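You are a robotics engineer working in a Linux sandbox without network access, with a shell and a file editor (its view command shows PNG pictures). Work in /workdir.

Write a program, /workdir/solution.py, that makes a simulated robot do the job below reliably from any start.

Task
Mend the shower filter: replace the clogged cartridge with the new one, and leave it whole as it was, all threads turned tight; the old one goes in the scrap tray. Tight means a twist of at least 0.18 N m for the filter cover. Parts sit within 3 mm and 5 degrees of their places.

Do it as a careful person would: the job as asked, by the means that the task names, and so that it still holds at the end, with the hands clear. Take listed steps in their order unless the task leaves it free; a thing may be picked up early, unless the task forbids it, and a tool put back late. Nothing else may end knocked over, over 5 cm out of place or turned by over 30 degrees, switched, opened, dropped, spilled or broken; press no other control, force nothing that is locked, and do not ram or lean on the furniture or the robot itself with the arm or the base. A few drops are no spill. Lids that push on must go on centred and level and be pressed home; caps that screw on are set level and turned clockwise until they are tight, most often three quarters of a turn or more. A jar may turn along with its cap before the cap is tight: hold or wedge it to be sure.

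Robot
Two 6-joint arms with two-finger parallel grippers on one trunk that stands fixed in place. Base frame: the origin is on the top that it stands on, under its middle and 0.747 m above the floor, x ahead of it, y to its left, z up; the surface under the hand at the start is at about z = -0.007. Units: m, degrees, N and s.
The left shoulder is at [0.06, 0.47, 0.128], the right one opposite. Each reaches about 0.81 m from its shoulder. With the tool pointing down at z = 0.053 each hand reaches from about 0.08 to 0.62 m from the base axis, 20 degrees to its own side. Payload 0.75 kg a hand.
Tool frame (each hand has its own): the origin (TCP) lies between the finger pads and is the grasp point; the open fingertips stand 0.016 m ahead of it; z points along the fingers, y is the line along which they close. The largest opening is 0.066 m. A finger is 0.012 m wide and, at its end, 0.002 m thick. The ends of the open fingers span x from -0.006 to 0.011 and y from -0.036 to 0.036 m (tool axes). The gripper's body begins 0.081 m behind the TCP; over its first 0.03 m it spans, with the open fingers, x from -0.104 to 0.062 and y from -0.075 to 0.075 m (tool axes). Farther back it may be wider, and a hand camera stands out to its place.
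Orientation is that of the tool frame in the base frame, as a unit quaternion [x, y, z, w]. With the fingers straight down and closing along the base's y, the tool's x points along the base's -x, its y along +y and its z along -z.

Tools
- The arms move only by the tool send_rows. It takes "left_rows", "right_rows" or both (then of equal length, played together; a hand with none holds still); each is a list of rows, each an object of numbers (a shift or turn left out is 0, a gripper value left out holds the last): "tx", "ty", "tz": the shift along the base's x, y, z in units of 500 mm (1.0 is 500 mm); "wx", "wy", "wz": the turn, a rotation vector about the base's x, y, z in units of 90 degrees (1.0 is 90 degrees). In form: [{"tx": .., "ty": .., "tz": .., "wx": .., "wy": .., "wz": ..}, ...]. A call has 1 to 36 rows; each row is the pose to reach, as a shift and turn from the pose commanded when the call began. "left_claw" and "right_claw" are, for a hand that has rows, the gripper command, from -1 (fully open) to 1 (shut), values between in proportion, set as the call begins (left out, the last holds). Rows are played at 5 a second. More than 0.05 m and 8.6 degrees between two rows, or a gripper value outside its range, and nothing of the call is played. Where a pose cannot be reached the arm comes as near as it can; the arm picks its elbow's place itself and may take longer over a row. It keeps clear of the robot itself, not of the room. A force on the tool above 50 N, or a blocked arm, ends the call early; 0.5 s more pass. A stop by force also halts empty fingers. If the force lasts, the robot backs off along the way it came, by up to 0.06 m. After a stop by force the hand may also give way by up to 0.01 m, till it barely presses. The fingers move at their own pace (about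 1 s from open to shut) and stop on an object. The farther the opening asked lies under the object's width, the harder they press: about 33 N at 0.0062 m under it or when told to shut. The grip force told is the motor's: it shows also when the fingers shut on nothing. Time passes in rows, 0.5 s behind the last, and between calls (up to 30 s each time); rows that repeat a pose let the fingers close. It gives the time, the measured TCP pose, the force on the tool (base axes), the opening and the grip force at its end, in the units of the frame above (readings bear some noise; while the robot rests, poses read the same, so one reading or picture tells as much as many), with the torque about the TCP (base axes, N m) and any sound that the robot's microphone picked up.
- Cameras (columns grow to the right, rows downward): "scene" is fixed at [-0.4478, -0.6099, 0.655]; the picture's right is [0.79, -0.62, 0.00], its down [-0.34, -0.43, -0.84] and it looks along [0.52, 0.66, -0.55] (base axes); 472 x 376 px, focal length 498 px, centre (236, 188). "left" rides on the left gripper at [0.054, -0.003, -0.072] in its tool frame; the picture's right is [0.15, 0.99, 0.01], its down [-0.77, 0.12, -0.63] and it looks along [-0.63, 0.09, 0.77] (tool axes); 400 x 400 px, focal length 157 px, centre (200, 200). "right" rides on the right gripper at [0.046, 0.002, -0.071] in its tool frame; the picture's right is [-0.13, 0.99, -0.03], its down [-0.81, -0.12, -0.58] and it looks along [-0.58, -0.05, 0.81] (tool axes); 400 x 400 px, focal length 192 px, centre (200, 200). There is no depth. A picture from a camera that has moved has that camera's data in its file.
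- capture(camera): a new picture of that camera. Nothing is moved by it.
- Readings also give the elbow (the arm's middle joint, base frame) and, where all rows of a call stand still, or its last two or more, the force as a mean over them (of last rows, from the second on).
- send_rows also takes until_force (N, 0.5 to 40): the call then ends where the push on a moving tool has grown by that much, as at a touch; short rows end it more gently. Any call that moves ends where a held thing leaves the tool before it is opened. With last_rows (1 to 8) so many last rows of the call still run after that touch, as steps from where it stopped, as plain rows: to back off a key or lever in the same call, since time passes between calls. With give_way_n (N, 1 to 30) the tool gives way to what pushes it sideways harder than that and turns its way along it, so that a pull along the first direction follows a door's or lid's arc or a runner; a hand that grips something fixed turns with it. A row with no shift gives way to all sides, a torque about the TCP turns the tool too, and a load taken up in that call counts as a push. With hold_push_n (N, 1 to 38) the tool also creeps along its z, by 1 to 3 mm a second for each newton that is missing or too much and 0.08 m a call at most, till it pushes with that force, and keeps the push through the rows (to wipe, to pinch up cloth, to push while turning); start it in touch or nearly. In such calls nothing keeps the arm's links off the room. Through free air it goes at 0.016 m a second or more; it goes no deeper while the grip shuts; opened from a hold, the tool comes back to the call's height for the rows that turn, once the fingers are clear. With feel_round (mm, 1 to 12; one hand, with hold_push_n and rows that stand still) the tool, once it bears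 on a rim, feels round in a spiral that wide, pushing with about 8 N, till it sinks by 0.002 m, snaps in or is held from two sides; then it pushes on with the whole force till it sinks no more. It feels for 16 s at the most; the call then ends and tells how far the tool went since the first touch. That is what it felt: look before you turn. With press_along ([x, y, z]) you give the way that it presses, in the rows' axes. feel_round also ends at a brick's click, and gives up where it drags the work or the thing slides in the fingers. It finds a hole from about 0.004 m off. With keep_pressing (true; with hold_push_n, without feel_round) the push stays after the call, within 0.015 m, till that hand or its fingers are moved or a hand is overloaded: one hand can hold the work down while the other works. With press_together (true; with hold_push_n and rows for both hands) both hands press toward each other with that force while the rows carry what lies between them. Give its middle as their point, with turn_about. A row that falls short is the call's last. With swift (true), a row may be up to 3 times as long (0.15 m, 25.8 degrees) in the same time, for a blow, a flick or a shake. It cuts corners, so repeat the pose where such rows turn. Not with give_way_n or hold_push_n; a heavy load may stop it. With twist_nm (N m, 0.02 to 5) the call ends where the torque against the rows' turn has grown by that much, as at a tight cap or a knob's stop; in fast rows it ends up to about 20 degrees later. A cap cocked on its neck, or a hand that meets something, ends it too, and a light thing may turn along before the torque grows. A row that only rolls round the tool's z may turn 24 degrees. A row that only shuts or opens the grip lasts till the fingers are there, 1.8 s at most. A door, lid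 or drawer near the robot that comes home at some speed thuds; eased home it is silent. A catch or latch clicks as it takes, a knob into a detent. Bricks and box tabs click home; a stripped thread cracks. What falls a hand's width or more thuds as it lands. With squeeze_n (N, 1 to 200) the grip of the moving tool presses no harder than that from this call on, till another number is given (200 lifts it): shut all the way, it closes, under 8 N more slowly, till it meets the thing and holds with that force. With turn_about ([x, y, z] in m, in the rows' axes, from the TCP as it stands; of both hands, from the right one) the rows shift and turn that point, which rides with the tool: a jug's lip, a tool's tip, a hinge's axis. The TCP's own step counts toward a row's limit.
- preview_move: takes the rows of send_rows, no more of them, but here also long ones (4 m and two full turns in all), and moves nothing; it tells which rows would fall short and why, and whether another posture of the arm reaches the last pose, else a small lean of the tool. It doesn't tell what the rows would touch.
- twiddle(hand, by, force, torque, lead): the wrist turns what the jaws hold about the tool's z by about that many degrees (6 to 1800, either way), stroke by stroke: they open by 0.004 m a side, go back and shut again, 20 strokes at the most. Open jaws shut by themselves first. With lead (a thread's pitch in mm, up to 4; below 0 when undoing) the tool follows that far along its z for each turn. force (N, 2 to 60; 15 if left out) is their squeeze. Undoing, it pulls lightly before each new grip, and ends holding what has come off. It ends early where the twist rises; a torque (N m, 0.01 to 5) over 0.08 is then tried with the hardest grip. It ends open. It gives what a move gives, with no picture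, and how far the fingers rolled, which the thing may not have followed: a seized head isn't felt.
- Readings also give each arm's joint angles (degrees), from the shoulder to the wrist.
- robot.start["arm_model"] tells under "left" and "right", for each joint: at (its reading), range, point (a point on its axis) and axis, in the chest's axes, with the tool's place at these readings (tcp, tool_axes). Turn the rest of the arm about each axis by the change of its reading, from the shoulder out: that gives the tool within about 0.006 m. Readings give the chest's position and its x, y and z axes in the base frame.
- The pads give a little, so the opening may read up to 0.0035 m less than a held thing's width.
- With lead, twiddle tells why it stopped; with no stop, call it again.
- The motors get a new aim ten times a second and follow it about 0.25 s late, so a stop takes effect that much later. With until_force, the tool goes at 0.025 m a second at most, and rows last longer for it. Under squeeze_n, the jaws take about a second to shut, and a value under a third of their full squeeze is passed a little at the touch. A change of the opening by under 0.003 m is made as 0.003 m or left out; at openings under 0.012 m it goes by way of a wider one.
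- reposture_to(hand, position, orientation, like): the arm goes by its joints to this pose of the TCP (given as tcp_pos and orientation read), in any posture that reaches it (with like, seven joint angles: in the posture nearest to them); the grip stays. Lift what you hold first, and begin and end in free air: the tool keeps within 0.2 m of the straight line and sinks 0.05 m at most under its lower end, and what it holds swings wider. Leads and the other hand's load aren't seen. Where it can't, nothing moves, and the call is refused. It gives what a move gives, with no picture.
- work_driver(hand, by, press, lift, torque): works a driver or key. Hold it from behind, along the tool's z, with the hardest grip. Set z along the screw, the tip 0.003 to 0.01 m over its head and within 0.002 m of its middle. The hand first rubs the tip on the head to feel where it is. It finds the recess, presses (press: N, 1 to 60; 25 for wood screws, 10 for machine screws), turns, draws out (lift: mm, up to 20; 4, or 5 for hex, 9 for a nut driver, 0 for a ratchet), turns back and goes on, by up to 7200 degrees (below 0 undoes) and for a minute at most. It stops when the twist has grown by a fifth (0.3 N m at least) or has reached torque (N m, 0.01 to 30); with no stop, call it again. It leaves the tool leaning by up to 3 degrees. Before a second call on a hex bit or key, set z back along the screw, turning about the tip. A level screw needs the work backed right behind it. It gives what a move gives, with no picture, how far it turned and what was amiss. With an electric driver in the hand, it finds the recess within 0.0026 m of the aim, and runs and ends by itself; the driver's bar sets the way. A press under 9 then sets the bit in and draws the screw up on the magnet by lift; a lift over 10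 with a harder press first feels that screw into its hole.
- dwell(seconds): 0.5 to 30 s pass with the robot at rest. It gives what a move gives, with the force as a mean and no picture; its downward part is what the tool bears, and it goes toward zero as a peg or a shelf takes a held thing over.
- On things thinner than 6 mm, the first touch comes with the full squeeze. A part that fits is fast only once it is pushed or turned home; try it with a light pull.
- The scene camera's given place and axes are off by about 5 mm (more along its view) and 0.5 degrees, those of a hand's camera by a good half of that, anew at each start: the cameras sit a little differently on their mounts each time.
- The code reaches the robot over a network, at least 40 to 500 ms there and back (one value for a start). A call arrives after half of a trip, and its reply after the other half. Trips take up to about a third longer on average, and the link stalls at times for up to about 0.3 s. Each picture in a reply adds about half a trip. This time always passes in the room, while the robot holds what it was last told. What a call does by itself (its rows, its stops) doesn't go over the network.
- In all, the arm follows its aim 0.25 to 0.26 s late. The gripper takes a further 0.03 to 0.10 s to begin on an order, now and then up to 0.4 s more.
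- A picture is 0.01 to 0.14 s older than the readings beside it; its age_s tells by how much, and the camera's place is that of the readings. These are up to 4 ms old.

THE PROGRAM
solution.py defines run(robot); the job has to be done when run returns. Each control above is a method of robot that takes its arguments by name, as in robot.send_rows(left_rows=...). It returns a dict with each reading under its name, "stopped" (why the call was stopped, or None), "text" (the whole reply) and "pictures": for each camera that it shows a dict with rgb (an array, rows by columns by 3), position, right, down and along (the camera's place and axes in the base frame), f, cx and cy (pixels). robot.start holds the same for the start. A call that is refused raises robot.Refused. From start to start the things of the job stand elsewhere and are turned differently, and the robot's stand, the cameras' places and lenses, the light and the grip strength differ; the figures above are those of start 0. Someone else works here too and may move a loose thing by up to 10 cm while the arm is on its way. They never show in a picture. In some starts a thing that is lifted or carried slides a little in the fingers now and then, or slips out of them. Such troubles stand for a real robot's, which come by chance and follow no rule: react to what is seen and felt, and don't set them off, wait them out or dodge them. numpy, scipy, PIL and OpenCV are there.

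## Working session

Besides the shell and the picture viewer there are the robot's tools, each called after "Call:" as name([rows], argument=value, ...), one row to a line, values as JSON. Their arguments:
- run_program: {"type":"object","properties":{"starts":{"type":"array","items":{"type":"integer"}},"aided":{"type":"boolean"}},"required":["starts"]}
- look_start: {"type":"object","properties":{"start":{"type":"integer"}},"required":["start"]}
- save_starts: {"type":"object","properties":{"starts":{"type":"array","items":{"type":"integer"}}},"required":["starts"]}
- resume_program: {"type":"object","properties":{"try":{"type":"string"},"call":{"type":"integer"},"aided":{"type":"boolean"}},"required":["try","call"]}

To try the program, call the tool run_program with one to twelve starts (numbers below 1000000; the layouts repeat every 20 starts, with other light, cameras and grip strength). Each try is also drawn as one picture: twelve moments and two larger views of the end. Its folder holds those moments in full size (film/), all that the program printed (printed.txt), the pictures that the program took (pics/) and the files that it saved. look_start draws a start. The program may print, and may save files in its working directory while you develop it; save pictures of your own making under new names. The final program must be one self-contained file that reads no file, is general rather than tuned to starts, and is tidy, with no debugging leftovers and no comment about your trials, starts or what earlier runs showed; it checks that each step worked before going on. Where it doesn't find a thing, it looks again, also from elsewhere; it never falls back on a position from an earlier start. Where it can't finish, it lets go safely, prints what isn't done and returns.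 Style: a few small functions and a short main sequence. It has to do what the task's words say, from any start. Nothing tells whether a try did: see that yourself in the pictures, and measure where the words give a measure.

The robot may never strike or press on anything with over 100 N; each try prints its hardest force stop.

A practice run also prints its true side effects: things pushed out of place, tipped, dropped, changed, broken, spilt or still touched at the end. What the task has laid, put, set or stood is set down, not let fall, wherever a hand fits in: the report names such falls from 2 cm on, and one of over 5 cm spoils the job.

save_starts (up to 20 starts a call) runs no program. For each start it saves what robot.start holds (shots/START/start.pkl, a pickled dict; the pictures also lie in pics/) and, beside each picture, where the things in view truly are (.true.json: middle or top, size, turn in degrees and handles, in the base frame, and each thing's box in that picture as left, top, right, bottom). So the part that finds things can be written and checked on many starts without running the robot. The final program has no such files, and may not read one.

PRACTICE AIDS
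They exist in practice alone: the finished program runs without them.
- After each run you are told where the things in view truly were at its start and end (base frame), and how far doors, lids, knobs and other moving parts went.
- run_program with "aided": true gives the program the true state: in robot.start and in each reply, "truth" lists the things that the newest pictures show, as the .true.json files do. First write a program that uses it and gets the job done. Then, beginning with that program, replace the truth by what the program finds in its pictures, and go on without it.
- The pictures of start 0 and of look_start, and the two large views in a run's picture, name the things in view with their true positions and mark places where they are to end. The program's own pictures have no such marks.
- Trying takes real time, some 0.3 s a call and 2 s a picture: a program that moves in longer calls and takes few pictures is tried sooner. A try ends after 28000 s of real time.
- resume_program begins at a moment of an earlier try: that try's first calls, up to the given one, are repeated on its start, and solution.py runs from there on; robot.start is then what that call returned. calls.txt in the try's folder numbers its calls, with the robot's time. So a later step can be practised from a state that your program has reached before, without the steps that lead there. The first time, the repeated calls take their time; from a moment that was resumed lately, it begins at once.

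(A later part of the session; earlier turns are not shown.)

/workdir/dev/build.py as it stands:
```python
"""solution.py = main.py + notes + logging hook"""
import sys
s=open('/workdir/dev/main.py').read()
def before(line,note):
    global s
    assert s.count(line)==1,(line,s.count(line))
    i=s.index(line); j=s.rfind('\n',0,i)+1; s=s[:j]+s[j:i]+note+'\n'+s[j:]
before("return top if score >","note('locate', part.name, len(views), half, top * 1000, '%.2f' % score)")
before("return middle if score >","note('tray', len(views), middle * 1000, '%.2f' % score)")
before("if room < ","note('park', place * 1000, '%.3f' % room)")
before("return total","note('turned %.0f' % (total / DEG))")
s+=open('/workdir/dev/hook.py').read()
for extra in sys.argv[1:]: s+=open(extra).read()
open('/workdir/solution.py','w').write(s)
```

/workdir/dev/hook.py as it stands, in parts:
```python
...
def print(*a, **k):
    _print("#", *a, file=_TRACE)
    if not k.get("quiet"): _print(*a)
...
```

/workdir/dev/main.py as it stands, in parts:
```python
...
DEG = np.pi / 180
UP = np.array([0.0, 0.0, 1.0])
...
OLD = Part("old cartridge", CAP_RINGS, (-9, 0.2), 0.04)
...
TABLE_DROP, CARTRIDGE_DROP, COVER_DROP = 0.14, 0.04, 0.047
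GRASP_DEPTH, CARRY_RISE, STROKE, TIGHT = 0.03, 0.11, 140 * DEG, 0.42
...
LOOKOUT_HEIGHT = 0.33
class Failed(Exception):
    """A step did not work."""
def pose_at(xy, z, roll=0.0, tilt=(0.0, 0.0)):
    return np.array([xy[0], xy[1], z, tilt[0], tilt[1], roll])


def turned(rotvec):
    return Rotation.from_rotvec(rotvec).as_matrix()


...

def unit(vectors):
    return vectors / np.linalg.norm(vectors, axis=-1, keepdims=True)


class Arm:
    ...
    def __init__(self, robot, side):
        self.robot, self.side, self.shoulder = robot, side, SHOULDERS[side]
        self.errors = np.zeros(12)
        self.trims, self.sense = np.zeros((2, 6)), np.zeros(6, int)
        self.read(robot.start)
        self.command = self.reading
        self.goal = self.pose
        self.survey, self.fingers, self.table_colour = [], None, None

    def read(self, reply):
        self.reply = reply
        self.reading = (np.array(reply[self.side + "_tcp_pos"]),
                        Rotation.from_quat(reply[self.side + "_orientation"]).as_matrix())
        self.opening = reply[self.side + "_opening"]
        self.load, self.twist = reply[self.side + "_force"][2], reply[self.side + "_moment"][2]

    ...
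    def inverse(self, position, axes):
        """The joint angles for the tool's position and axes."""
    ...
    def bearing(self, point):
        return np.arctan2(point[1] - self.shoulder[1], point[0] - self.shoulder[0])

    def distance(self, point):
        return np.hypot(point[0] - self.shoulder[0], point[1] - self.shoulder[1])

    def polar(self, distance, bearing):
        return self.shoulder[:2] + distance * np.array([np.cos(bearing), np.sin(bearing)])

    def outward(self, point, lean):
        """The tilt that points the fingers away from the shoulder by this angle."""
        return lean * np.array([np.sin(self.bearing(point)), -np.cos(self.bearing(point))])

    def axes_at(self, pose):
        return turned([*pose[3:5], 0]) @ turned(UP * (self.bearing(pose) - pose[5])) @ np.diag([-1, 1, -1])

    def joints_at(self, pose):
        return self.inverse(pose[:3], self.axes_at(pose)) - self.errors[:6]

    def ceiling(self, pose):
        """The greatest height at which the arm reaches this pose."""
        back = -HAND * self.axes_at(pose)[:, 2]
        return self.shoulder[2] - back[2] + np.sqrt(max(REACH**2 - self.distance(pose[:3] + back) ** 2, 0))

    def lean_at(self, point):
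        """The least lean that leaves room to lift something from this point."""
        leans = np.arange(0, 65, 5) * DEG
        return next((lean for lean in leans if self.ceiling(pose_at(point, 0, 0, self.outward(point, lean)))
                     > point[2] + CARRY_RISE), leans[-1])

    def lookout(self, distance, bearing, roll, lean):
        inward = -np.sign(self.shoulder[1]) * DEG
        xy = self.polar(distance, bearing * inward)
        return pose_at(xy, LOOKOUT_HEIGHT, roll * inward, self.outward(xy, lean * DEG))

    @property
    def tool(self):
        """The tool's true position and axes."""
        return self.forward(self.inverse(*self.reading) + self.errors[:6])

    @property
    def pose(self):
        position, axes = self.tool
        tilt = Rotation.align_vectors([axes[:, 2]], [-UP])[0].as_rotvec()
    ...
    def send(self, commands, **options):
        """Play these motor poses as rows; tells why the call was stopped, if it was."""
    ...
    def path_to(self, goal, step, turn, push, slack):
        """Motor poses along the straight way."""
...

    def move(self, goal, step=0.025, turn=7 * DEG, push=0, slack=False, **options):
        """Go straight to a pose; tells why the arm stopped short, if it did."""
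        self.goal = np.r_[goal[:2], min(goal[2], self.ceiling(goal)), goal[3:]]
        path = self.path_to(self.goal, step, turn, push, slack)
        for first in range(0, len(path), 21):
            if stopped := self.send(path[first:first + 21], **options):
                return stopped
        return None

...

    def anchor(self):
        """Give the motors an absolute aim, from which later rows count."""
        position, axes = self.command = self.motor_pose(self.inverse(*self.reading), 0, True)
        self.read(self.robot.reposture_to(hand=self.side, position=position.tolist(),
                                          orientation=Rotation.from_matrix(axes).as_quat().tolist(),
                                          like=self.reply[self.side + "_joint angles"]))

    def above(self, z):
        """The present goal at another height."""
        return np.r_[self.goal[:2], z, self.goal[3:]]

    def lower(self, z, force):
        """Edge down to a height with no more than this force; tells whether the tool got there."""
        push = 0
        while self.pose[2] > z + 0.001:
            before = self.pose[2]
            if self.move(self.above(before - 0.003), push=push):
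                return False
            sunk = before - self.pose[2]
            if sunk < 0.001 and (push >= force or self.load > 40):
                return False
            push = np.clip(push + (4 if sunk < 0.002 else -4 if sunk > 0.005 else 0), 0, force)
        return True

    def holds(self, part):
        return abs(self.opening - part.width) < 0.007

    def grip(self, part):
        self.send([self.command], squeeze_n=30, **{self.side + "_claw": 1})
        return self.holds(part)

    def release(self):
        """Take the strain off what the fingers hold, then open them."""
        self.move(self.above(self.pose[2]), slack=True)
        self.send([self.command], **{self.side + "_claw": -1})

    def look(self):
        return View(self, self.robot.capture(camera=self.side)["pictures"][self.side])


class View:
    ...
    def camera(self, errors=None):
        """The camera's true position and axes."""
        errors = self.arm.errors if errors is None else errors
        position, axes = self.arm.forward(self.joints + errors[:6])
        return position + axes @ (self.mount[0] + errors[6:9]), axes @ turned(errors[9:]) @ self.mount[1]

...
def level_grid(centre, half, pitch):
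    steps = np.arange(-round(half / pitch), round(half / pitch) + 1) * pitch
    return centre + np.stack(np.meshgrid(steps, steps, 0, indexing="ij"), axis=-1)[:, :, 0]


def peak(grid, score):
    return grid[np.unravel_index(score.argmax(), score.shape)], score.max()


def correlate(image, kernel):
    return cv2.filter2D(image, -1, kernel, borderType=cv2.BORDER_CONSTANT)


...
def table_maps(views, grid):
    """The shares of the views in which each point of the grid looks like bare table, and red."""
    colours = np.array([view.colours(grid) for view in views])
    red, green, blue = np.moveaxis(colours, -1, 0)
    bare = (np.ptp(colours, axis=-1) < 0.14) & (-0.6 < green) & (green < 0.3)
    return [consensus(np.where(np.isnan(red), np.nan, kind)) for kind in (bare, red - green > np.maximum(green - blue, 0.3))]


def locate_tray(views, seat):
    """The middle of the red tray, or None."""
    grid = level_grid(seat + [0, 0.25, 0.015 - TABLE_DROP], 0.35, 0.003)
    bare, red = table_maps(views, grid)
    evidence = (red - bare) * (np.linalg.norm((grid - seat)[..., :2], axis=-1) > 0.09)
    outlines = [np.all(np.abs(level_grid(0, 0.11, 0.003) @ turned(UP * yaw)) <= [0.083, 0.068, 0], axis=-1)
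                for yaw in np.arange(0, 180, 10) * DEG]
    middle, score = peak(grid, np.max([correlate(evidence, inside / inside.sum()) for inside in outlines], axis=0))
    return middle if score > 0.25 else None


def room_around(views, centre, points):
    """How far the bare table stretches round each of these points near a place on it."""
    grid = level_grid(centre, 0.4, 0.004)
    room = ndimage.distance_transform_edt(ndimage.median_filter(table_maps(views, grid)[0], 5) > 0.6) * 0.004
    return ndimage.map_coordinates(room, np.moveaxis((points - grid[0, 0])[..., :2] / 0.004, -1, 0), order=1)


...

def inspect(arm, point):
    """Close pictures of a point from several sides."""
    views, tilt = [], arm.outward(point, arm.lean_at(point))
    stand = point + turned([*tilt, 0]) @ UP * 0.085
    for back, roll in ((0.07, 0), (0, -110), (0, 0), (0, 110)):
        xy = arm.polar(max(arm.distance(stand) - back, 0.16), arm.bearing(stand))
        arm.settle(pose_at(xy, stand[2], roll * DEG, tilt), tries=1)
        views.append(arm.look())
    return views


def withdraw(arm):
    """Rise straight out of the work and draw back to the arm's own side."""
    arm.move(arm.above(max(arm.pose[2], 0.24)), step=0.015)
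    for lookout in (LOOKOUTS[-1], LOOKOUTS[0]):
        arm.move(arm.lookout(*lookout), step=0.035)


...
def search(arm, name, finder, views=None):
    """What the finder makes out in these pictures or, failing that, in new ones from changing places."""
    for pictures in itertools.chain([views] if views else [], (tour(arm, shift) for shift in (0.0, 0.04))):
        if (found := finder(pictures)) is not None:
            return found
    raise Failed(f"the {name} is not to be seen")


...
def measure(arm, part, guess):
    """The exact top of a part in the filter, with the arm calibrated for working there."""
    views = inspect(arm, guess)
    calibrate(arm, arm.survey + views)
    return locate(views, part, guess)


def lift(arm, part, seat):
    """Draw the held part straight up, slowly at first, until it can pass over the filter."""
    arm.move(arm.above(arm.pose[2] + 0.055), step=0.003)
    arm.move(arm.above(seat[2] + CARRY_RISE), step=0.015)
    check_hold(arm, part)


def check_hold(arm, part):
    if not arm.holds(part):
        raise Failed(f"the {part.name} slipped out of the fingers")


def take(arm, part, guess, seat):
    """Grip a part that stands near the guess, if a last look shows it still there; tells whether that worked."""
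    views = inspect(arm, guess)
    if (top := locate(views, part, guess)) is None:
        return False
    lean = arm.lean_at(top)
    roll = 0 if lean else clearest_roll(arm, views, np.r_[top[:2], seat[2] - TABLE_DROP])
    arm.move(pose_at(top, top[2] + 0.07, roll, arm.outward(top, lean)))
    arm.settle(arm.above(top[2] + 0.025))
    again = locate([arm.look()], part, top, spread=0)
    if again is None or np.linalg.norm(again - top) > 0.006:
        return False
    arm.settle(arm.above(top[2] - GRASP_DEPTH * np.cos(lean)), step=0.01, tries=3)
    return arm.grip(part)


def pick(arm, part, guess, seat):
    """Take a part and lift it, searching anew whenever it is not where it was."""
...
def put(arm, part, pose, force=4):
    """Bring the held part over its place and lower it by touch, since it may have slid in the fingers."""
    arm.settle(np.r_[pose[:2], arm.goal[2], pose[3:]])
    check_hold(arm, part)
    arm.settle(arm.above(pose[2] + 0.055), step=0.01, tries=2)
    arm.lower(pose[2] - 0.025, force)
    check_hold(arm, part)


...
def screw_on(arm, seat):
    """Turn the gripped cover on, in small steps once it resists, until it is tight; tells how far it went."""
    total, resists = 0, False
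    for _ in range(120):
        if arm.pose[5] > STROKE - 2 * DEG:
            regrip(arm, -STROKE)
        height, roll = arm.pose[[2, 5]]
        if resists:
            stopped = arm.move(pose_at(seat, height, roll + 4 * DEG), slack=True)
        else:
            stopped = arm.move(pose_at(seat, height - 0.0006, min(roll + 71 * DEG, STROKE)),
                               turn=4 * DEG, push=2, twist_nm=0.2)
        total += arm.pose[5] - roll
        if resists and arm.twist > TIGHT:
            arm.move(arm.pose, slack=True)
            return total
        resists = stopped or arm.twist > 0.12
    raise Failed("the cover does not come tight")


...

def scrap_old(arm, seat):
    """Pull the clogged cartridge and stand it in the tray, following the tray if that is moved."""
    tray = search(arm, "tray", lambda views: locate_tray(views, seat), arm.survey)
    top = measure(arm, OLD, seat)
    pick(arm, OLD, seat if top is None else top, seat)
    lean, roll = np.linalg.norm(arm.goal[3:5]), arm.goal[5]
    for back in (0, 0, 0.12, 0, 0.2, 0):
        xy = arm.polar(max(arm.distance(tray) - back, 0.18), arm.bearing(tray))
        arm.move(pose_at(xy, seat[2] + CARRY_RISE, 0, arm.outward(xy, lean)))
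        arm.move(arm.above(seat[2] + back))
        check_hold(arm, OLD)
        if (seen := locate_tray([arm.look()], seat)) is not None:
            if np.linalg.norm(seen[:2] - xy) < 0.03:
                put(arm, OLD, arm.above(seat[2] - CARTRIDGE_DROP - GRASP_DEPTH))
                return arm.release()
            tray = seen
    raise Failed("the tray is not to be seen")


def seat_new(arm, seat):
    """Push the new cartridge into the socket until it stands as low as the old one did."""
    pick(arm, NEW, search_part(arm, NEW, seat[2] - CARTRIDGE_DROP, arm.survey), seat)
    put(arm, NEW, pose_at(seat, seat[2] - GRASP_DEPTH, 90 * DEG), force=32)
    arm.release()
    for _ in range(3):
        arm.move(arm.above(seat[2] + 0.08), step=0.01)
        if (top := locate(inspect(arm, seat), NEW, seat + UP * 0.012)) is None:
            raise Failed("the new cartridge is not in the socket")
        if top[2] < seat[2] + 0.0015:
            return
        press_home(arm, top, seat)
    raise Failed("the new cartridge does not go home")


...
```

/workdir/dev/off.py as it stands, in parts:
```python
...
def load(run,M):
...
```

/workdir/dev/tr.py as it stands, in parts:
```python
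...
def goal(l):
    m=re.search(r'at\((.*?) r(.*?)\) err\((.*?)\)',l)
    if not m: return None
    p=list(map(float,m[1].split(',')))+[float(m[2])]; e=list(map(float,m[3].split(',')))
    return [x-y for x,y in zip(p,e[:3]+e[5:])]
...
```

```bash
cd /workdir; sed -n '130,152p;186,200p' runs/013_start16/trace.txt | cut -c1-250; sed -n '265,271p' runs/013_start13/trace.txt | cut -c1-250
```

```text
123 215s l attempt/scrap_old/pick/take at(156.2,-219.8,197.2 r0) err(-1.3,-0.3,-0.5,0.0,0.2,0.2) F(-1,21,-4) Mz-0.06 op66.0
124 216s l attempt/scrap_old/pick/take/settle at(156.0,-218.9,152.6 r0) err(-1.5,0.6,-0.0,0.1,0.2,0.0) F(0,-3,4) Mz0.03 op66.0
125 217s l attempt/scrap_old/pick/take/settle at(155.7,-219.5,149.5 r-0) err(-1.8,-0.0,-3.1,0.2,0.2,-0.1) F(-2,18,-1) Mz0.03 op66.0
126 218s l attempt/scrap_old/pick/take/settle at(157.2,-219.0,153.2 r-0) err(-0.3,0.5,0.5,0.2,-0.1,-0.4) F(1,-4,-5) Mz-0.03 op66.0
127 l attempt/scrap_old/pick/take look
# locate old cartridge 1 0.04 [ 158.5 -222.   127.7] 0.63
128 220s l attempt/scrap_old/pick/take/settle at(156.1,-219.8,107.8 r0) err(-1.4,-0.3,-0.6,-0.2,0.1,0.4) F(-1,-4,4) Mz0.04 op66.0
129 220s l attempt/scrap_old/pick/take/settle at(156.1,-219.7,106.8 r0) err(-1.4,-0.2,-1.6,-0.1,0.2,0.1) F(-2,18,-1) Mz0.02 op66.0
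130 221s l attempt/scrap_old/pick/take/settle at(157.2,-219.7,107.5 r-0) err(-0.3,-0.2,-0.9,0.0,0.0,-0.0) F(-4,19,-2) Mz-0.03 op66.0
131 223s l attempt/scrap_old/pick/take/grip at(157.6,-219.7,107.5 r0) err(0.1,-0.2,-0.9,-0.1,-0.0,0.1) F(-1,5,1) Mz-0.08 op35.5 old(176,-212,81 y-102 t0)
132 227s l attempt/scrap_old/pick/lift at(157.4,-216.2,110.9 r0) err(-0.1,3.3,-51.6,4.4,0.6,0.1) F(3,-14,-39) Mz0.13 op35.5 old(176,-209,84 y-102 t4)
133 l anchor moved [ 0.2 -0.1  0. ] 
134 230s l attempt/scrap_old/pick/lift at(156.8,-214.9,114.9 r-0) err(-0.7,4.6,-122.8,9.3,1.4,-0.3) F(0,-9,-0) Mz0.11 op35.5 old(176,-210,86 y-102 t3) STOP stopped in row 9 (left hand): the force on the tool passed its limit at 54 N (the readings are
135 l anchor moved [ 0. -0.  0.] 
136 232s l attempt/scrap_old at(156.3,-212.8,115.3 r-1) err(-150.7,-243.8,-122.4,2.1,18.6,-0.8) F(1,-5,-2) Mz0.07 op35.7 old(175,-209,86 y-102 t4) STOP stopped in row 2 (left hand): the force on the tool passed its limit at 54 N (the readings are fro
137 l anchor moved [ 0.3 -1.   0.2] 
138 234s l attempt/scrap_old at(155.8,-208.7,116.1 r-1) err(-151.2,-239.7,-11.6,0.7,18.1,-1.1) F(2,-18,4) Mz0.13 op35.7 old(176,-210,86 y-103 t2) STOP stopped in row 2 (left hand): the force on the tool passed its limit at 54 N (the readings are from
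139 l attempt/scrap_old look
# tray 1 [ 175.  -230.     2.7] 0.02
140 l anchor moved [ 0.1 -0.   0. ] 
141 235s l attempt/scrap_old at(155.3,-204.0,116.5 r-2) err(-151.7,-235.0,-121.2,-0.4,18.0,-1.7) F(0,-4,-1) Mz0.05 op35.7 old(176,-209,87 y-103 t5) STOP stopped in row 3 (left hand): the force on the tool passed its limit at 53 N (the readings are fr
142 l anchor moved [ 3.  -1.5 -6.3] 
143 237s l attempt/scrap_old at(170.1,-186.9,114.6 r-2) err(-136.9,-217.9,-13.1,-1.2,16.7,-2.0) F(4,-21,-1) Mz0.04 op0.0 old(178,-215,88 y-103 t6) STOP stopped in row 2 (left hand): the force on the tool passed its limit at 65 N (the readings are fro
172 297s l attempt/scrap_old/pick/take/settle at(160.7,-224.0,117.8 r0) err(-0.8,0.0,1.4,-0.1,0.1,0.3) F(-0,-3,4) Mz0.04 op66.0
173 297s l attempt/scrap_old/pick/take/settle at(160.7,-224.1,116.9 r-0) err(-0.8,-0.1,0.5,-0.0,-0.1,-0.0) F(0,-1,4) Mz0.01 op66.0
174 299s l attempt/scrap_old/pick/take/grip at(160.0,-224.2,115.4 r0) err(-1.5,-0.2,-1.0,-0.1,0.1,0.1) F(-2,7,5) Mz-0.01 op35.5
175 303s l attempt/scrap_old/pick/lift at(161.1,-224.0,167.7 r0) err(-0.4,0.0,-2.7,0.0,0.3,0.2) F(0,-3,-7) Mz0.00 op35.5 old(179,-216,140 y-103 t2)
176 305s l attempt/scrap_old/pick/lift at(161.4,-224.2,235.1 r0) err(-0.1,-0.2,-2.6,-0.1,0.2,0.5) F(-4,24,-8) Mz-0.02 op35.5 old(179,-217,207 y-103 t2)
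177 308s l attempt/scrap_old at(310.7,32.1,241.4 r-0) err(0.7,1.1,3.7,-0.1,-0.1,-0.2) F(7,-11,3) Mz0.03 op35.5 old(321,43,214 y-81 t3)
178 310s l attempt/scrap_old at(310.6,33.7,125.2 r0) err(0.6,2.7,-2.4,1.1,0.0,0.1) F(0,-1,4) Mz0.01 op35.5 old(321,46,98 y-81 t2)
179 l attempt/scrap_old look old(321,45,98 y-81 t2)
# tray 1 [ 460.  -209.     2.7] 0.94
180 313s l attempt/scrap_old at(450.2,-184.2,83.8 r0) err(-9.8,24.8,84.2,-3.5,-2.2,0.2) F(6,-9,2) Mz0.02 op35.5 old(467,-169,58 y-81 t6) tray(433,-100,14 y-96 t0)
181 315s l attempt/scrap_old at(449.4,-185.2,79.6 r-0) err(-10.6,23.8,79.9,-3.3,-2.0,-0.0) F(3,-4,-0) Mz-0.03 op35.5 old(466,-170,54 y-81 t6) tray(434,-101,14 y-97 t0)
182 l attempt/scrap_old look
# tray 1 [ 484.  -227.     2.7] 0.62
183 316s l attempt/scrap_old/put/settle at(449.9,-185.3,85.4 r0) err(-10.1,23.7,85.8,-3.3,-2.2,0.2) F(-4,8,1) Mz-0.02 op35.5 old(467,-171,60 y-81 t6)
184 317s l attempt/scrap_old/put/settle at(447.5,-186.1,75.0 r-0) err(-12.5,22.9,75.4,-3.3,-2.0,-0.2) F(10,-17,-1) Mz-0.06 op35.5 old(464,-171,50 y-81 t6) tray(435,-102,14 y-97 t0)
250 465s r attempt/refit_cover/pick/take/settle at(185.7,-273.0,58.3 r0) err(0.2,-0.0,-0.0,-0.1,0.2,0.0) F(-1,1,4) Mz0.03 op66.0
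251 467s r attempt/refit_cover/pick/take/grip at(185.7,-273.4,57.9 r-0) err(0.2,-0.4,-0.4,-0.1,0.2,-0.0) F(2,2,4) Mz-0.07 op54.4
252 r anchor moved [-0.   0.1 -0.1] 
253 473s r attempt/refit_cover/pick/lift at(186.5,-272.6,112.5 r-0) err(1.0,0.4,-0.4,0.1,-0.0,-0.4) F(0,1,-0) Mz0.04 op0.0 cov(184,-286,44 y-129 t0) STOP stopped in row 19 (right hand): the held thing left the tool; the commanded pose is now the meas
254 475s r attempt/refit_cover/pick/lift at(186.5,-273.6,247.8 r-0) err(1.0,-0.6,0.5,0.2,-0.1,-0.5) F(-1,-1,-5) Mz-0.03 op0.0
# Trying again: the cover slipped out of the fingers.
255 476s r attempt/let_go/release at(186.7,-273.2,248.0 r-0) err(1.2,-0.2,0.2,0.3,-0.1,-0.5) F(2,2,3) Mz0.02 op0.0
```

View /workdir/runs/013_start16/film.png

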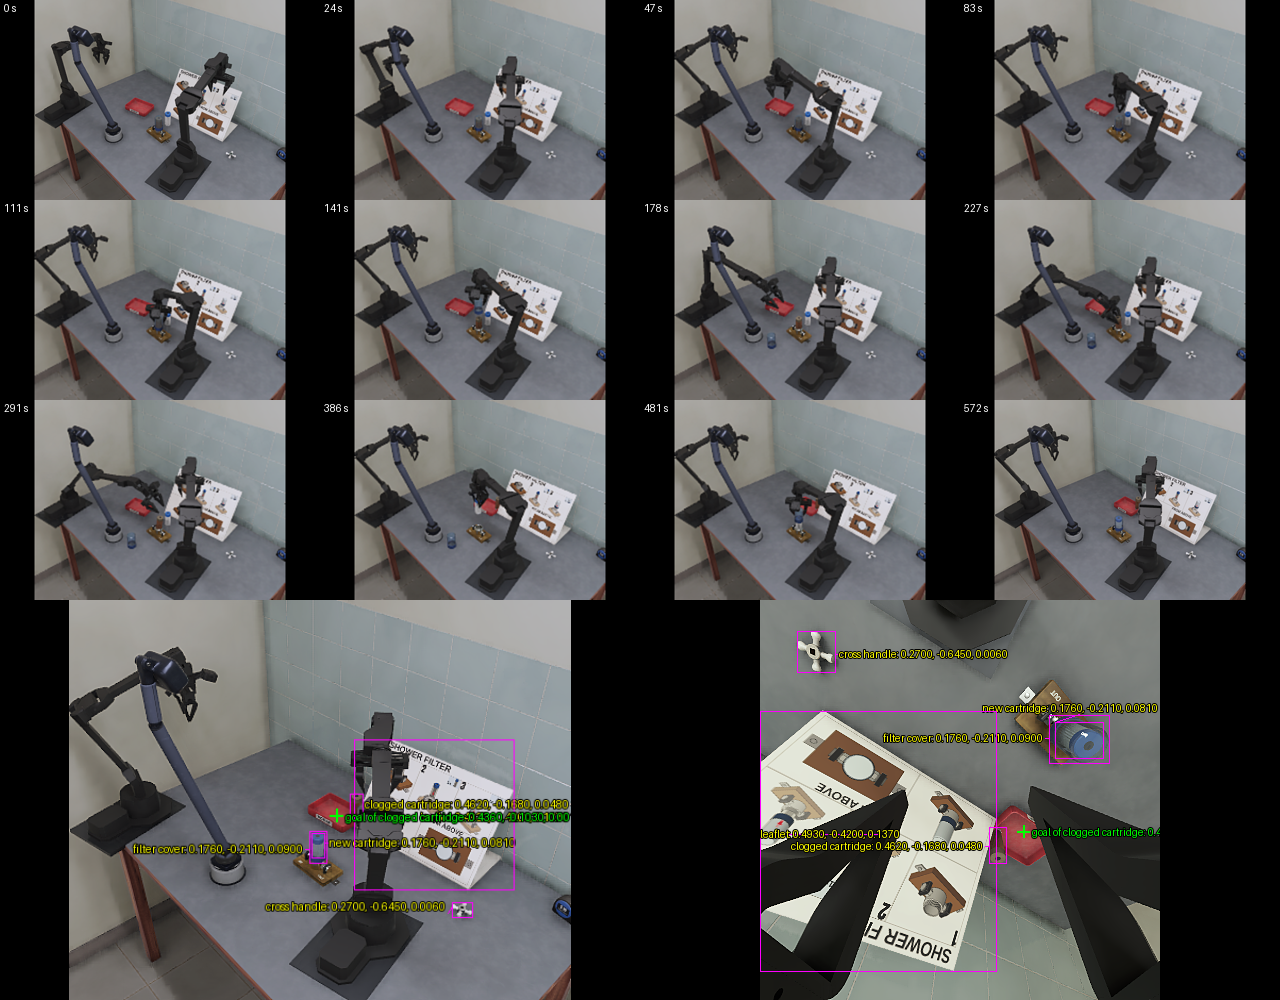

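```bash
cd /workdir; for r in 011_start2 011_start9 011_start1; do n=$(grep -n " l grip" runs/$r/trace.txt | head -1 | cut -d: -f1); sed -n "$n,$((n+17))p" runs/$r/trace.txt | grep -v look | cut -c1-150 | sed 's/^[0-9]* [0-9]*s //'; echo; done; grep -n "push" dev/aid1.py | head
```

```text
l grip at(199.5,-69.0,122.8 r-0) err(-0.5,0.0,-2.2,-0.0,-0.2,-0.2) F(2,-4,5) Mz-0.01 op39.7 old(186,-73,92 y-77 t0)
l creep at(199.5,-69.0,122.9 r-0) err(-0.5,0.0,-2.9,0.2,-0.0,-0.0) F(-4,15,-5) Mz0.00 op39.7
l creep at(199.5,-69.0,122.9 r-0) err(-0.5,0.0,-3.0,0.2,-0.0,-0.0) F(3,-9,-11) Mz0.01 op39.7
l creep at(199.5,-69.2,123.5 r0) err(-0.5,-0.2,-2.3,0.2,0.2,0.2) F(0,1,-17) Mz0.05 op39.7
l creep at(200.0,-69.7,125.5 r0) err(-0.0,-0.7,-1.1,0.1,-0.1,0.0) F(-0,1,-19) Mz-0.06 op39.7 old(187,-74,94 y-77 t0)
l creep at(201.6,-76.5,153.5 r-0) err(1.6,-7.5,25.0,-3.6,-1.0,-0.0) F(1,-3,-7) Mz-0.02 op40.0 old(188,-80,122 y-77 t4)
l creep at(201.2,-74.3,170.7 r-0) err(1.2,-5.3,14.2,-2.8,-0.9,-0.2) F(-2,10,-6) Mz0.02 op39.7 old(188,-77,139 y-77 t5)
# pull True
l  at(199.3,-67.8,182.9 r0) err(-0.7,1.2,-2.1,0.5,0.0,0.1) F(-3,16,-7) Mz-0.01 op39.7 old(185,-69,151 y-77 t9)
l  at(166.6,227.8,178.9 r0) err(-0.4,-0.2,-1.1,0.0,0.1,0.4) F(3,-8,0) Mz0.00 op39.7 old(156,226,148 y-68 t8)
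l settle at(166.4,229.1,100.7 r-0) err(-0.6,1.1,-1.5,0.2,0.1,-0.2) F(-0,-1,4) Mz0.02 op39.7 old(156,228,70 y-68 t8)
l settle at(166.6,228.0,99.8 r-0) err(-0.4,0.0,-2.4,0.2,0.1,-0.1) F(-4,6,-3) Mz-0.06 op39.7 old(156,227,69 y-68 t8)
l settle at(167.3,228.1,101.8 r0) err(0.3,0.1,-0.4,-0.2,-0.0,0.1) F(0,-2,-7) Mz0.04 op39.7 old(157,227,71 y-68 t8)

l grip at(178.1,-16.1,122.7 r0) err(-0.4,0.4,-0.3,0.1,0.2,0.5) F(-3,11,-1) Mz0.01 op40.3
l creep at(178.1,-16.0,122.9 r0) err(-0.4,0.5,-2.8,0.3,0.3,0.1) F(-4,13,-4) Mz-0.04 op40.4 old(174,-19,90 y-91 t0)
l creep at(178.1,-16.0,122.9 r0) err(-0.4,0.5,-3.0,0.3,0.3,0.0) F(2,-6,-12) Mz-0.03 op40.4
l creep at(178.1,-16.0,122.9 r0) err(-0.4,0.5,-3.0,0.3,0.3,0.0) F(0,-0,-19) Mz0.00 op40.4
l creep at(178.1,-15.9,122.9 r0) err(-0.4,0.6,-3.0,0.3,0.3,0.0) F(-1,2,-25) Mz-0.01 op40.4
l creep at(178.1,-15.9,123.0 r0) err(-0.4,0.6,-2.9,0.3,0.3,0.0) F(2,-7,-20) Mz-0.01 op40.4
l creep at(178.1,-15.9,124.1 r0) err(-0.4,0.6,-1.9,0.5,0.1,0.0) F(0,1,-29) Mz-0.01 op40.4 old(174,-19,91 y-91 t0)
l creep at(180.1,-24.4,159.1 r-0) err(1.6,-7.9,32.1,-4.4,-1.3,-0.2) F(1,-2,-2) Mz-0.05 op40.7 old(176,-28,126 y-90 t3)
# pull True
l  at(177.2,-16.8,180.9 r-0) err(-1.3,-0.3,-2.1,0.2,0.1,-0.2) F(-3,14,-6) Mz0.02 op40.4 old(173,-17,148 y-90 t8)
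l  at(249.1,262.0,178.0 r0) err(-0.9,1.0,-2.0,0.1,-0.1,0.1) F(6,-6,2) Mz-0.05 op40.4 old(245,262,145 y-62 t8)
l settle at(248.8,262.1,97.3 r0) err(-1.2,1.1,-1.7,0.5,0.2,0.2) F(1,-1,3) Mz-0.02 op40.4 old(245,262,64 y-62 t8)
l settle at(251.0,260.5,99.0 r-0) err(1.0,-0.5,-0.0,-0.1,-0.1,-0.2) F(0,-1,-8) Mz-0.02 op40.4 old(248,259,66 y-61 t7)
l settle at(250.2,261.2,100.1 r-0) err(0.2,0.2,1.1,0.1,0.0,-0.3) F(-0,2,-6) Mz0.02 op40.4 old(247,260,67 y-61 t8)

l grip at(141.5,-88.7,130.0 r-0) err(-0.5,0.8,-2.0,0.4,-0.1,-0.3) F(0,-0,2) Mz0.00 op41.7
l creep at(141.9,-89.5,133.0 r0) err(-0.1,-0.0,-0.0,0.2,-0.1,0.1) F(-0,7,-8) Mz0.01 op41.7 old(149,-90,99 y-92 t0)
l creep at(142.2,-89.6,133.6 r0) err(0.2,-0.1,-2.4,0.3,0.0,0.4) F(2,-9,-5) Mz-0.01 op41.7
l creep at(142.2,-89.7,136.9 r0) err(0.2,-0.2,0.3,0.3,-0.0,0.1) F(-1,-1,-8) Mz-0.06 op41.7 old(149,-90,103 y-92 t0)
l creep at(142.2,-89.5,141.6 r-0) err(0.2,-0.0,1.7,0.1,-0.1,-0.1) F(0,-1,-8) Mz-0.05 op41.7 old(149,-90,107 y-92 t0)
l creep at(142.1,-89.5,146.2 r0) err(0.1,-0.0,1.6,0.0,-0.1,0.1) F(0,-1,-8) Mz0.02 op41.7 old(149,-90,112 y-92 t0)
l creep at(142.0,-89.7,151.5 r0) err(0.0,-0.2,2.4,0.0,-0.3,0.2) F(1,0,-8) Mz0.02 op41.7 old(149,-90,117 y-92 t0)
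l creep at(141.6,-89.1,152.7 r0) err(-0.4,0.4,-1.9,0.2,-0.1,0.1) F(0,-2,-8) Mz-0.02 op41.7 old(148,-90,118 y-92 t0)
l creep at(141.5,-90.2,159.4 r0) err(-0.5,-0.7,3.8,-0.4,-0.2,0.0) F(1,-4,-7) Mz0.00 op41.7 old(148,-91,125 y-92 t0)
l creep at(141.0,-89.6,161.5 r0) err(-1.0,-0.1,-1.0,0.0,-0.1,0.1) F(-2,14,-5) Mz0.02 op41.7 old(148,-90,127 y-92 t0)
# pull True
l  at(141.9,-89.6,190.1 r0) err(-0.1,-0.1,-1.9,0.6,0.1,0.4) F(-3,18,-8) Mz-0.01 op41.7 old(149,-90,156 y-92 t1)
l  at(229.6,209.1,180.3 r1) err(2.6,0.1,0.3,0.2,-0.0,0.6) F(4,-9,2) Mz0.02 op41.7 old(235,210,143 y-66 t1)
l settle at(227.0,210.0,106.2 r-0) err(0.0,1.0,-0.6,0.3,-0.1,-0.2) F(1,-0,4) Mz0.00 op41.7 old(233,211,69 y-66 t1)
```

```bash
cd /workdir; cat > dev/ed.py <<'E'
"""small edit helpers for dev/main.py"""
P='/workdir/dev/main.py'
def sub(a,b,n=1):
    s=open(P).read(); assert s.count(a)==n or (n==0 and a in s),(a,s.count(a)); open(P,'w').write(s.replace(a,b))
def between(a,b,new):
    s=open(P).read(); i=s.index(a); j=s.index(b,i+1) if b else len(s); open(P,'w').write(s[:i]+new+s[j:])
E
python3 - <<'E'
import sys; sys.path.insert(0,'dev')
from ed import *
between("    def outward(self","    def axes_at",'''    def leaning(self, point, z, lean, swing=0.0):
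        """A pose with the fingers leant away from the shoulder, then swung clockwise about the vertical."""
        way = self.bearing(point) - swing
        return pose_at(point, z, swing, lean * np.array([np.sin(way), -np.cos(way)]))

''')
between("    def lean_at(self","    @property",'''    def lean_at(self, point):
        """The least lean that leaves room to lift something from this point."""
        leans = np.arange(0, 65, 5) * DEG
        return next((lean for lean in leans if self.ceiling(self.leaning(point, 0, lean)) > point[2] + 0.09), leans[-1])

    def lookout(self, distance, bearing, roll, lean):
        pose = self.leaning(self.polar(distance, self.inward * bearing * DEG), LOOKOUT_HEIGHT, lean * DEG)
        return np.r_[pose[:5], self.inward * roll * DEG]

''')
sub('''        self.errors = np.zeros(12)
''','''        self.inward, self.errors = -np.sign(self.shoulder[1]), np.zeros(12)
''')
between("    def move(self","    def anchor",'''    def probe(self, goal, step=0.025, turn=7 * DEG, push=0, slack=False, **options):
        """Go straight towards a pose; tells why the arm stopped short, if it did."""
        if self.ceiling(goal) < min(goal[2], 0.15):
            raise Failed(f"the {self.side} hand cannot reach that far")
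        self.goal = np.r_[goal[:2], min(goal[2], self.ceiling(goal)), goal[3:]]
        path = self.path_to(self.goal, step, turn, push, slack)
        for first in range(0, len(path), 21):
            if stopped := self.send(path[first:first + 21], **options):
                return stopped
        return None

    def move(self, goal, step=0.025, **options):
        """Go straight to a pose, with nothing expected in the way."""
        if self.probe(goal, step, **options):
            self.goal = self.pose
            raise Failed(f"the {self.side} hand met something or lost what it held")

    def settle(self, goal, step=0.025, tries=6):
        """Go to a pose through free air, learning the joints' lag until the tool is there."""
        for _ in range(tries):
            self.move(goal, step)
            short = self.joints_at(self.goal) - self.inverse(*self.reading)
            self.trims[self.sense, range(6)] += 0.4 * np.clip(short, -0.5 * DEG, 0.5 * DEG)
            miss = self.pose - self.goal
            if np.linalg.norm(miss[:3] * [1, 1, 0.5]) < 0.001 and np.linalg.norm(miss[3:5]) < 0.5 * DEG:
                return

''')
between("    def lower(self","    def holds",'''    def creep(self, z, force):
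        """Edge up or down to a height with no more than this force; tells whether the tool got there."""
        effort, way = 0, np.sign(z - self.pose[2])
        while way * (z - self.pose[2]) > 0.001:
            before = self.pose[2]
            if self.probe(self.above(before + way * 0.003), push=-way * effort):
                return False
            gone, strained = way * (self.pose[2] - before), abs(self.load) > 40
            if gone < 0.001 and (effort >= force or strained):
                return False
            effort = np.clip(effort + (-8 if strained else 4 if gone < 0.002 else -4 if gone > 0.005 else 0), 0, force)
        return True

''')
between("def locate_tray","def room_around",'''def fit_box(grid, evidence, length, width):
    """The middle, long direction and mean evidence of the level box that covers the most evidence."""
    cells, fits = level_grid(0, 0.7 * length, np.linalg.norm(grid[1, 0] - grid[0, 0])), []
    for yaw in np.arange(0, 180, 5) * DEG:
        axes = turned(UP * yaw)
        inside = np.all(2 * np.abs(cells @ axes[:, :2]) <= [length, width], axis=-1)
        fits.append((*peak(grid, correlate(evidence, inside / inside.sum())), axes[:, 0]))
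    return max(fits, key=lambda fit: fit[1])


def locate_tray(views, seat, guess, half, held=None):
    """The middle of the red tray near a guess, or None; what a part held at that point hides is left out."""
    grid = level_grid(np.r_[guess[:2], seat[2] - TABLE_DROP + 0.015], half, 0.003)
    bare, red = table_maps(views, grid)
    evidence = (red - bare) * (gap(grid, seat) > 0.09)
    if held is not None:
        sight = np.linspace(views[0].camera()[0], grid, 30)
        evidence *= ~np.any((gap(sight, held) < 0.028) & (sight[..., 2] > held[2] - 0.09), axis=0)
    middle, score, _ = fit_box(grid, evidence, 0.166, 0.136)
    return middle if score > 0.2 else None


''')
sub('''def unit(vectors):''','''def gap(points, other):
    """Level distance."""
    return np.linalg.norm(points[..., :2] - other[:2], axis=-1)


def unit(vectors):''')
between("def inspect","def withdraw",'''def inspect(arm, point):
    """Close pictures of a point from several sides."""
    views, lean = [], arm.lean_at(point)
    for back, roll in ((0.07, 0), (0, -110), (0, 0), (0, 110)):
        xy = arm.polar(max(arm.distance(point) - 0.085 * np.sin(lean) - back, 0.16), arm.bearing(point))
        arm.settle(np.r_[arm.leaning(xy, point[2] + 0.085 * np.cos(lean), lean)[:5], roll * DEG], tries=1)
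        views.append(arm.look())
    return views


''')
between("def lift","def check_hold",'''def lift(arm, part, seat):
    """Pull the held part free and raise it until it can pass over the filter."""
    if not arm.creep(arm.pose[2] + 0.02, 36):
        raise Failed(f"the {part.name} does not come up")
    arm.move(arm.above(seat[2] + CARRY_RISE), step=0.008)
    check_hold(arm, part)


''')
sub("arm.move(pose_at(top, top[2] + 0.07, roll, arm.outward(top, lean)))","arm.move(arm.leaning(top, top[2] + 0.07, lean, roll))")
sub("arm.lower(","arm.creep(",0)
sub("stopped = arm.move(","stopped = arm.probe(",2)
sub("                               turn=4 * DEG","                                turn=4 * DEG")
between("def scrap_old","def seat_new",'''def scrap_old(arm, seat):
    """Pull the clogged cartridge and stand it in the tray, following the tray if that is moved."""
    tray = search(arm, "tray", lambda views: locate_tray(views, seat, seat + [0, 0.25, 0], 0.35), arm.survey)
    top = measure(arm, OLD, seat)
    pick(arm, OLD, seat if top is None else top, seat)
    lean = np.linalg.norm(arm.goal[3:5])
    for _ in range(3):
        arm.move(arm.leaning(tray, seat[2] + CARRY_RISE, lean, arm.inward * lean))
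        for height in (seat[2], seat[2] + CARRY_RISE):
            arm.move(arm.above(height))
            if (seen := locate_tray([arm.look()], seat, tray, 0.2, arm.pose)) is not None:
                break
        else:
            break
        if gap(seen, tray) < 0.028:
            put(arm, OLD, arm.above(seat[2] - CARTRIDGE_DROP - GRASP_DEPTH))
            return arm.release()
        tray = seen
    raise Failed("the tray is not to be seen")


''')
E
cat > dev/drop.py <<'E'


# ---------------- development: let a part fall on purpose, chosen by the start's hand pose ----------------
_lift, _lifts = lift, [0]
def lift(arm, part, seat):
    key = int(abs(arm.robot.start["pictures"]["scene"]["position"][0]) * 1e5)
    _lifts[0] += 1
    if _lifts[0] != DROPS[key % len(DROPS)]:
        return _lift(arm, part, seat)
    _lift(arm, part, seat)
    rng = np.random.default_rng(key)
    xy = arm.polar(max(arm.distance(arm.pose) - rng.uniform(0.08, 0.14), 0.27), arm.bearing(arm.pose))
    arm.move(np.r_[xy, arm.goal[2:]])
    arm.move(np.r_[xy, rng.uniform(0.14, 0.2), arm.goal[3:5] + rng.choice([-1, 1], 2) * 0.17, arm.goal[5]])
    print("DROP", part.name)
    arm.release(); arm.grip(part); arm.move(arm.above(0.25))
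    check_hold(arm, part)
DROPS = [2, 3, 4]
E
python3 dev/build.py dev/drop.py; python3 -c "import solution"; python3 - <<'E'
import pickle
for n in range(20):
    if n!=10: print(n,[2,3,4][int(abs(pickle.load(open('/workdir/shots/%d/start.pkl'%n,'rb'))['pictures']['scene']['position'][0])*1e5)%3],end='; ')
E
```

```text
0 4; 1 4; 2 3; 3 4; 4 2; 5 3; 6 3; 7 3; 8 2; 9 4; 11 3; 12 3; 13 4; 14 4; 15 2; 16 3; 17 4; 18 2; 19 3; 
```

Call:
run_program(starts=[16,19,14,15,3,4,8,5,0], aided=true)

```text
start 16: the program ran to its end; ended at 416 s after 257 calls; force stops 0; side effects: sf spent was dropped, not set down; picture: runs/014_start16/film.png
truly, at the start (base frame, m): new cartridge middle [0.288, -0.201, 0.044], turned -17.0 degrees; filter cover middle [0.176, -0.211, 0.09], turned -14.0 degrees; clogged cartridge middle [0.176, -0.211, 0.081], turned -102.0 degrees; scrap top [0.312, 0.051, 0.001], turned -87.0 degrees; leaflet middle [0.461, -0.343, 0.137], turned -94.0 degrees; cross handle middle [0.27, -0.645, 0.006], turned 6.0 degrees
truly, at the end (base frame, m): new cartridge middle [0.288, -0.201, 0.044], turned -17.0 degrees; filter cover middle [0.006, -0.144, 0.041], turned 94.0 degrees; clogged cartridge middle [0.086, -0.107, 0.016], turned -67.0 degrees; scrap top [0.312, 0.051, 0.001], turned -87.0 degrees; leaflet middle [0.461, -0.343, 0.137], turned -94.0 degrees; cross handle middle [0.27, -0.645, 0.006], turned 6.0 degrees
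Trying again: the old cartridge does not come up.
DROP old cartridge
Trying again: the old cartridge slipped out of the fingers.
Not done: old cartridge into the tray, new cartridge in, cover on and tight (the old cartridge is not to be seen).

start 19: the program ran to its end; ended at 472 s after 255 calls; force stops 0; side effects: none; picture: runs/014_start19/film.png
truly, at the start (base frame, m): new cartridge middle [-0.001, -0.187, 0.04], turned -84.0 degrees; filter cover middle [0.112, -0.117, 0.085], turned -90.0 degrees; clogged cartridge middle [0.112, -0.117, 0.077], turned -90.0 degrees; scrap top [0.176, 0.17, -0.002], turned -84.0 degrees; leaflet middle [0.316, -0.243, 0.134], turned -90.0 degrees; cross handle middle [0.296, -0.519, 0.003], turned 11.0 degrees; scrap tray middle [0.176, 0.17, 0.01], turned -84.0 degrees
truly, at the end (base frame, m): new cartridge middle [-0.001, -0.187, 0.04], turned -84.0 degrees; filter cover middle [0.154, -0.256, 0.037], turned 151.0 degrees; clogged cartridge middle [0.112, -0.12, 0.079], turned -90.0 degrees; scrap top [0.176, 0.17, -0.002], turned -84.0 degrees; leaflet middle [0.316, -0.243, 0.134], turned -90.0 degrees; cross handle middle [0.296, -0.519, 0.003], turned 11.0 degrees; scrap tray middle [0.176, 0.17, 0.01], turned -84.0 degrees
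Trying again: the old cartridge does not come up.
Trying again: the old cartridge does not come up.
Not done: old cartridge into the tray, new cartridge in, cover on and tight (the old cartridge does not come up).

start 14: the program ran to its end; ended at 871 s after 475 calls; force stops 0; side effects: none; picture: runs/014_start14/film.png
truly, at the start (base frame, m): new cartridge middle [0.323, -0.209, 0.039], turned -47.0 degrees; filter cover middle [0.175, -0.022, 0.084], turned -95.0 degrees; clogged cartridge middle [0.175, -0.022, 0.076], turned -95.0 degrees; scrap top [0.279, 0.247, -0.003], turned -90.0 degrees; leaflet middle [0.507, 0.084, 0.129], turned -94.0 degrees; scrap tray middle [0.279, 0.247, 0.01], turned -90.0 degrees; cross handle middle [0.284, -0.369, 0.002], turned -31.0 degrees
truly, at the end (base frame, m): new cartridge middle [0.176, -0.022, 0.076], turned -79.0 degrees; filter cover middle [0.175, -0.022, 0.084], turned 81.0 degrees; clogged cartridge middle [0.288, 0.244, 0.043], turned -136.0 degrees; scrap top [0.279, 0.247, -0.003], turned -90.0 degrees; cross handle middle [0.284, -0.369, 0.002], turned -31.0 degrees; scrap tray middle [0.279, 0.247, 0.01], turned -90.0 degrees; tape measure middle [0.468, -0.56, 0.024], turned -63.0 degrees
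Trying again: the old cartridge does not come up.
DROP new cartridge
Trying again: the new cartridge slipped out of the fingers.
Done: the new cartridge is in, the cover is tight and the old cartridge is in the tray.

start 15: the program ran to its end; ended at 655 s after 386 calls; force stops 0; side effects: none; picture: runs/014_start15/film.png
truly, at the start (base frame, m): new cartridge middle [0.103, -0.263, 0.04], turned 28.0 degrees; filter cover middle [0.162, -0.04, 0.088], turned -87.0 degrees; clogged cartridge middle [0.162, -0.04, 0.079], turned -87.0 degrees; scrap top [0.195, 0.272, -0.005], turned -103.0 degrees; leaflet middle [0.471, 0.086, 0.125], turned -79.0 degrees; scrap tray middle [0.195, 0.272, 0.007], turned -103.0 degrees; cross handle middle [0.275, -0.433, 0.0], turned 16.0 degrees
truly, at the end (base frame, m): new cartridge middle [0.162, -0.041, 0.079], turned -50.0 degrees; filter cover middle [0.162, -0.04, 0.088], turned 58.0 degrees; clogged cartridge middle [0.197, 0.269, 0.044], turned -154.0 degrees; scrap top [0.196, 0.272, -0.005], turned -103.0 degrees; cross handle middle [0.275, -0.433, 0.0], turned 16.0 degrees; scrap tray middle [0.196, 0.272, 0.007], turned -103.0 degrees; leaflet middle [0.471, 0.086, 0.125], turned -79.0 degrees
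Trying again: the old cartridge does not come up.
Done: the new cartridge is in, the cover is tight and the old cartridge is in the tray.

start 3: the program ran to its end; ended at 641 s after 411 calls; force stops 0; side effects: none; picture: runs/014_start3/film.png
truly, at the start (base frame, m): new cartridge middle [0.175, -0.088, 0.048], turned 49.0 degrees; filter cover middle [0.093, -0.153, 0.1], turned -98.0 degrees; clogged cartridge middle [0.093, -0.153, 0.091], turned -98.0 degrees; scrap top [0.202, 0.115, -0.002], turned -107.0 degrees; leaflet middle [0.376, -0.163, 0.134], turned -91.0 degrees; cross handle middle [0.237, -0.541, 0.003], turned -19.0 degrees; tape measure middle [0.333, -0.701, 0.026], turned -64.0 degrees
truly, at the end (base frame, m): new cartridge middle [0.093, -0.153, 0.091], turned 0.0 degrees; filter cover middle [0.24, -0.35, 0.024], turned -168.0 degrees; clogged cartridge middle [0.184, 0.127, 0.052], turned -48.0 degrees; scrap top [0.202, 0.115, -0.002], turned -107.0 degrees; leaflet middle [0.376, -0.163, 0.134], turned -91.0 degrees; cross handle middle [0.237, -0.541, 0.003], turned -19.0 degrees; scrap tray middle [0.202, 0.115, 0.011], turned -107.0 degrees
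DROP cover
Trying again: the cover slipped out of the fingers.
Trying again: the cover is not to be seen.
Not done: cover on and tight (the cover is not to be seen).

start 4: the program ran to its end; ended at 516 s after 289 calls; force stops 0; side effects: sf spent was dropped, not set down; picture: runs/014_start4/film.png
truly, at the start (base frame, m): new cartridge middle [0.095, -0.181, 0.043], turned 101.0 degrees; filter cover middle [0.171, -0.039, 0.091], turned 114.0 degrees; clogged cartridge middle [0.171, -0.039, 0.081], turned -59.0 degrees; scrap top [0.076, 0.233, -0.001], turned -57.0 degrees; leaflet middle [0.404, 0.151, 0.137], turned -60.0 degrees; cross handle middle [0.489, -0.237, 0.004], turned 16.0 degrees; scrap tray middle [0.076, 0.233, 0.011], turned -57.0 degrees
truly, at the end (base frame, m): new cartridge middle [0.095, -0.181, 0.043], turned 101.0 degrees; filter cover middle [0.392, -0.257, 0.04], turned 49.0 degrees; clogged cartridge middle [0.174, 0.132, 0.014], turned -8.0 degrees; scrap top [0.076, 0.233, -0.001], turned -57.0 degrees; leaflet middle [0.404, 0.151, 0.137], turned -60.0 degrees; scrap tray middle [0.076, 0.233, 0.011], turned -57.0 degrees; cross handle middle [0.489, -0.237, 0.004], turned 16.0 degrees
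DROP old cartridge
Trying again: the old cartridge slipped out of the fingers.
Trying again: the old cartridge is not to be seen.
Not done: old cartridge into the tray, new cartridge in, cover on and tight (the old cartridge is not to be seen).

start 8: the program ran to its end; ended at 598 s after 294 calls; force stops 0; side effects: sf spent was dropped, not set down; picture: runs/014_start8/film.png
truly, at the start (base frame, m): new cartridge middle [0.124, -0.153, 0.045], turned -7.0 degrees; filter cover middle [0.185, -0.126, 0.093], turned -81.0 degrees; clogged cartridge middle [0.185, -0.126, 0.084], turned -81.0 degrees; scrap top [0.196, 0.178, 0.0], turned -93.0 degrees; leaflet middle [0.5, -0.157, 0.133], turned -84.0 degrees; scrap tray middle [0.196, 0.178, 0.012], turned -93.0 degrees; cross handle middle [0.464, -0.466, 0.005], turned 52.0 degrees
truly, at the end (base frame, m): new cartridge middle [0.124, -0.153, 0.045], turned -7.0 degrees; filter cover middle [0.299, -0.344, 0.042], turned -132.0 degrees; clogged cartridge middle [0.13, 0.054, 0.016], turned -150.0 degrees; scrap top [0.196, 0.178, 0.0], turned -93.0 degrees; scrap tray middle [0.196, 0.178, 0.012], turned -93.0 degrees; cross handle middle [0.464, -0.466, 0.005], turned 52.0 degrees; leaflet middle [0.5, -0.157, 0.133], turned -84.0 degrees
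DROP old cartridge
Trying again: the old cartridge slipped out of the fingers.
Trying again: the old cartridge is not to be seen.
Not done: old cartridge into the tray, new cartridge in, cover on and tight (the old cartridge is not to be seen).

start 5: the program ran to its end; ended at 520 s after 315 calls; force stops 0; side effects: none; picture: runs/014_start5/film.png
truly, at the start (base frame, m): new cartridge middle [0.293, -0.252, 0.044], turned 79.0 degrees; filter cover middle [0.345, -0.09, 0.095], turned -18.0 degrees; clogged cartridge middle [0.345, -0.09, 0.085], turned -88.0 degrees; scrap top [0.385, 0.21, -0.004], turned -82.0 degrees; scrap tray middle [0.385, 0.21, 0.008], turned -82.0 degrees; leaflet middle [0.618, -0.157, 0.119], turned -99.0 degrees; cross handle middle [0.549, -0.437, 0.0], turned -40.0 degrees
truly, at the end (base frame, m): new cartridge middle [0.339, -0.305, 0.012], turned 80.0 degrees; filter cover middle [0.126, -0.204, 0.04], turned 64.0 degrees; clogged cartridge middle [0.366, 0.216, 0.048], turned -37.0 degrees; scrap top [0.385, 0.21, -0.004], turned -82.0 degrees; scrap tray middle [0.385, 0.21, 0.008], turned -82.0 degrees
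DROP new cartridge
Trying again: the new cartridge slipped out of the fingers.
Trying again: the new cartridge is not to be seen.
Not done: new cartridge in, cover on and tight (the new cartridge is not to be seen).

start 0: the program ran to its end; ended at 719 s after 402 calls; force stops 0; side effects: none; picture: runs/014_start0/film.png
truly, at the start (base frame, m): new cartridge middle [0.019, -0.307, 0.046], turned 38.0 degrees; filter cover middle [0.1, -0.052, 0.1], turned 127.0 degrees; clogged cartridge middle [0.1, -0.052, 0.089], turned -91.0 degrees; tape measure middle [0.489, -0.614, 0.029], turned -130.0 degrees; scrap tray middle [0.148, 0.252, 0.01], turned -92.0 degrees; leaflet middle [0.391, 0.072, 0.121], turned -109.0 degrees
truly, at the end (base frame, m): new cartridge middle [0.1, -0.053, 0.089], turned -45.0 degrees; filter cover middle [0.417, -0.255, 0.023], turned 104.0 degrees; clogged cartridge middle [0.151, 0.251, 0.05], turned -72.0 degrees; cross handle middle [0.193, -0.467, 0.002], turned -17.0 degrees; scrap tray middle [0.148, 0.251, 0.01], turned -92.0 degrees; leaflet middle [0.391, 0.072, 0.121], turned -109.0 degrees
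DROP cover
Trying again: the cover slipped out of the fingers.
Trying again: the cover is not to be seen.
Not done: cover on and tight (the cover is not to be seen).
```

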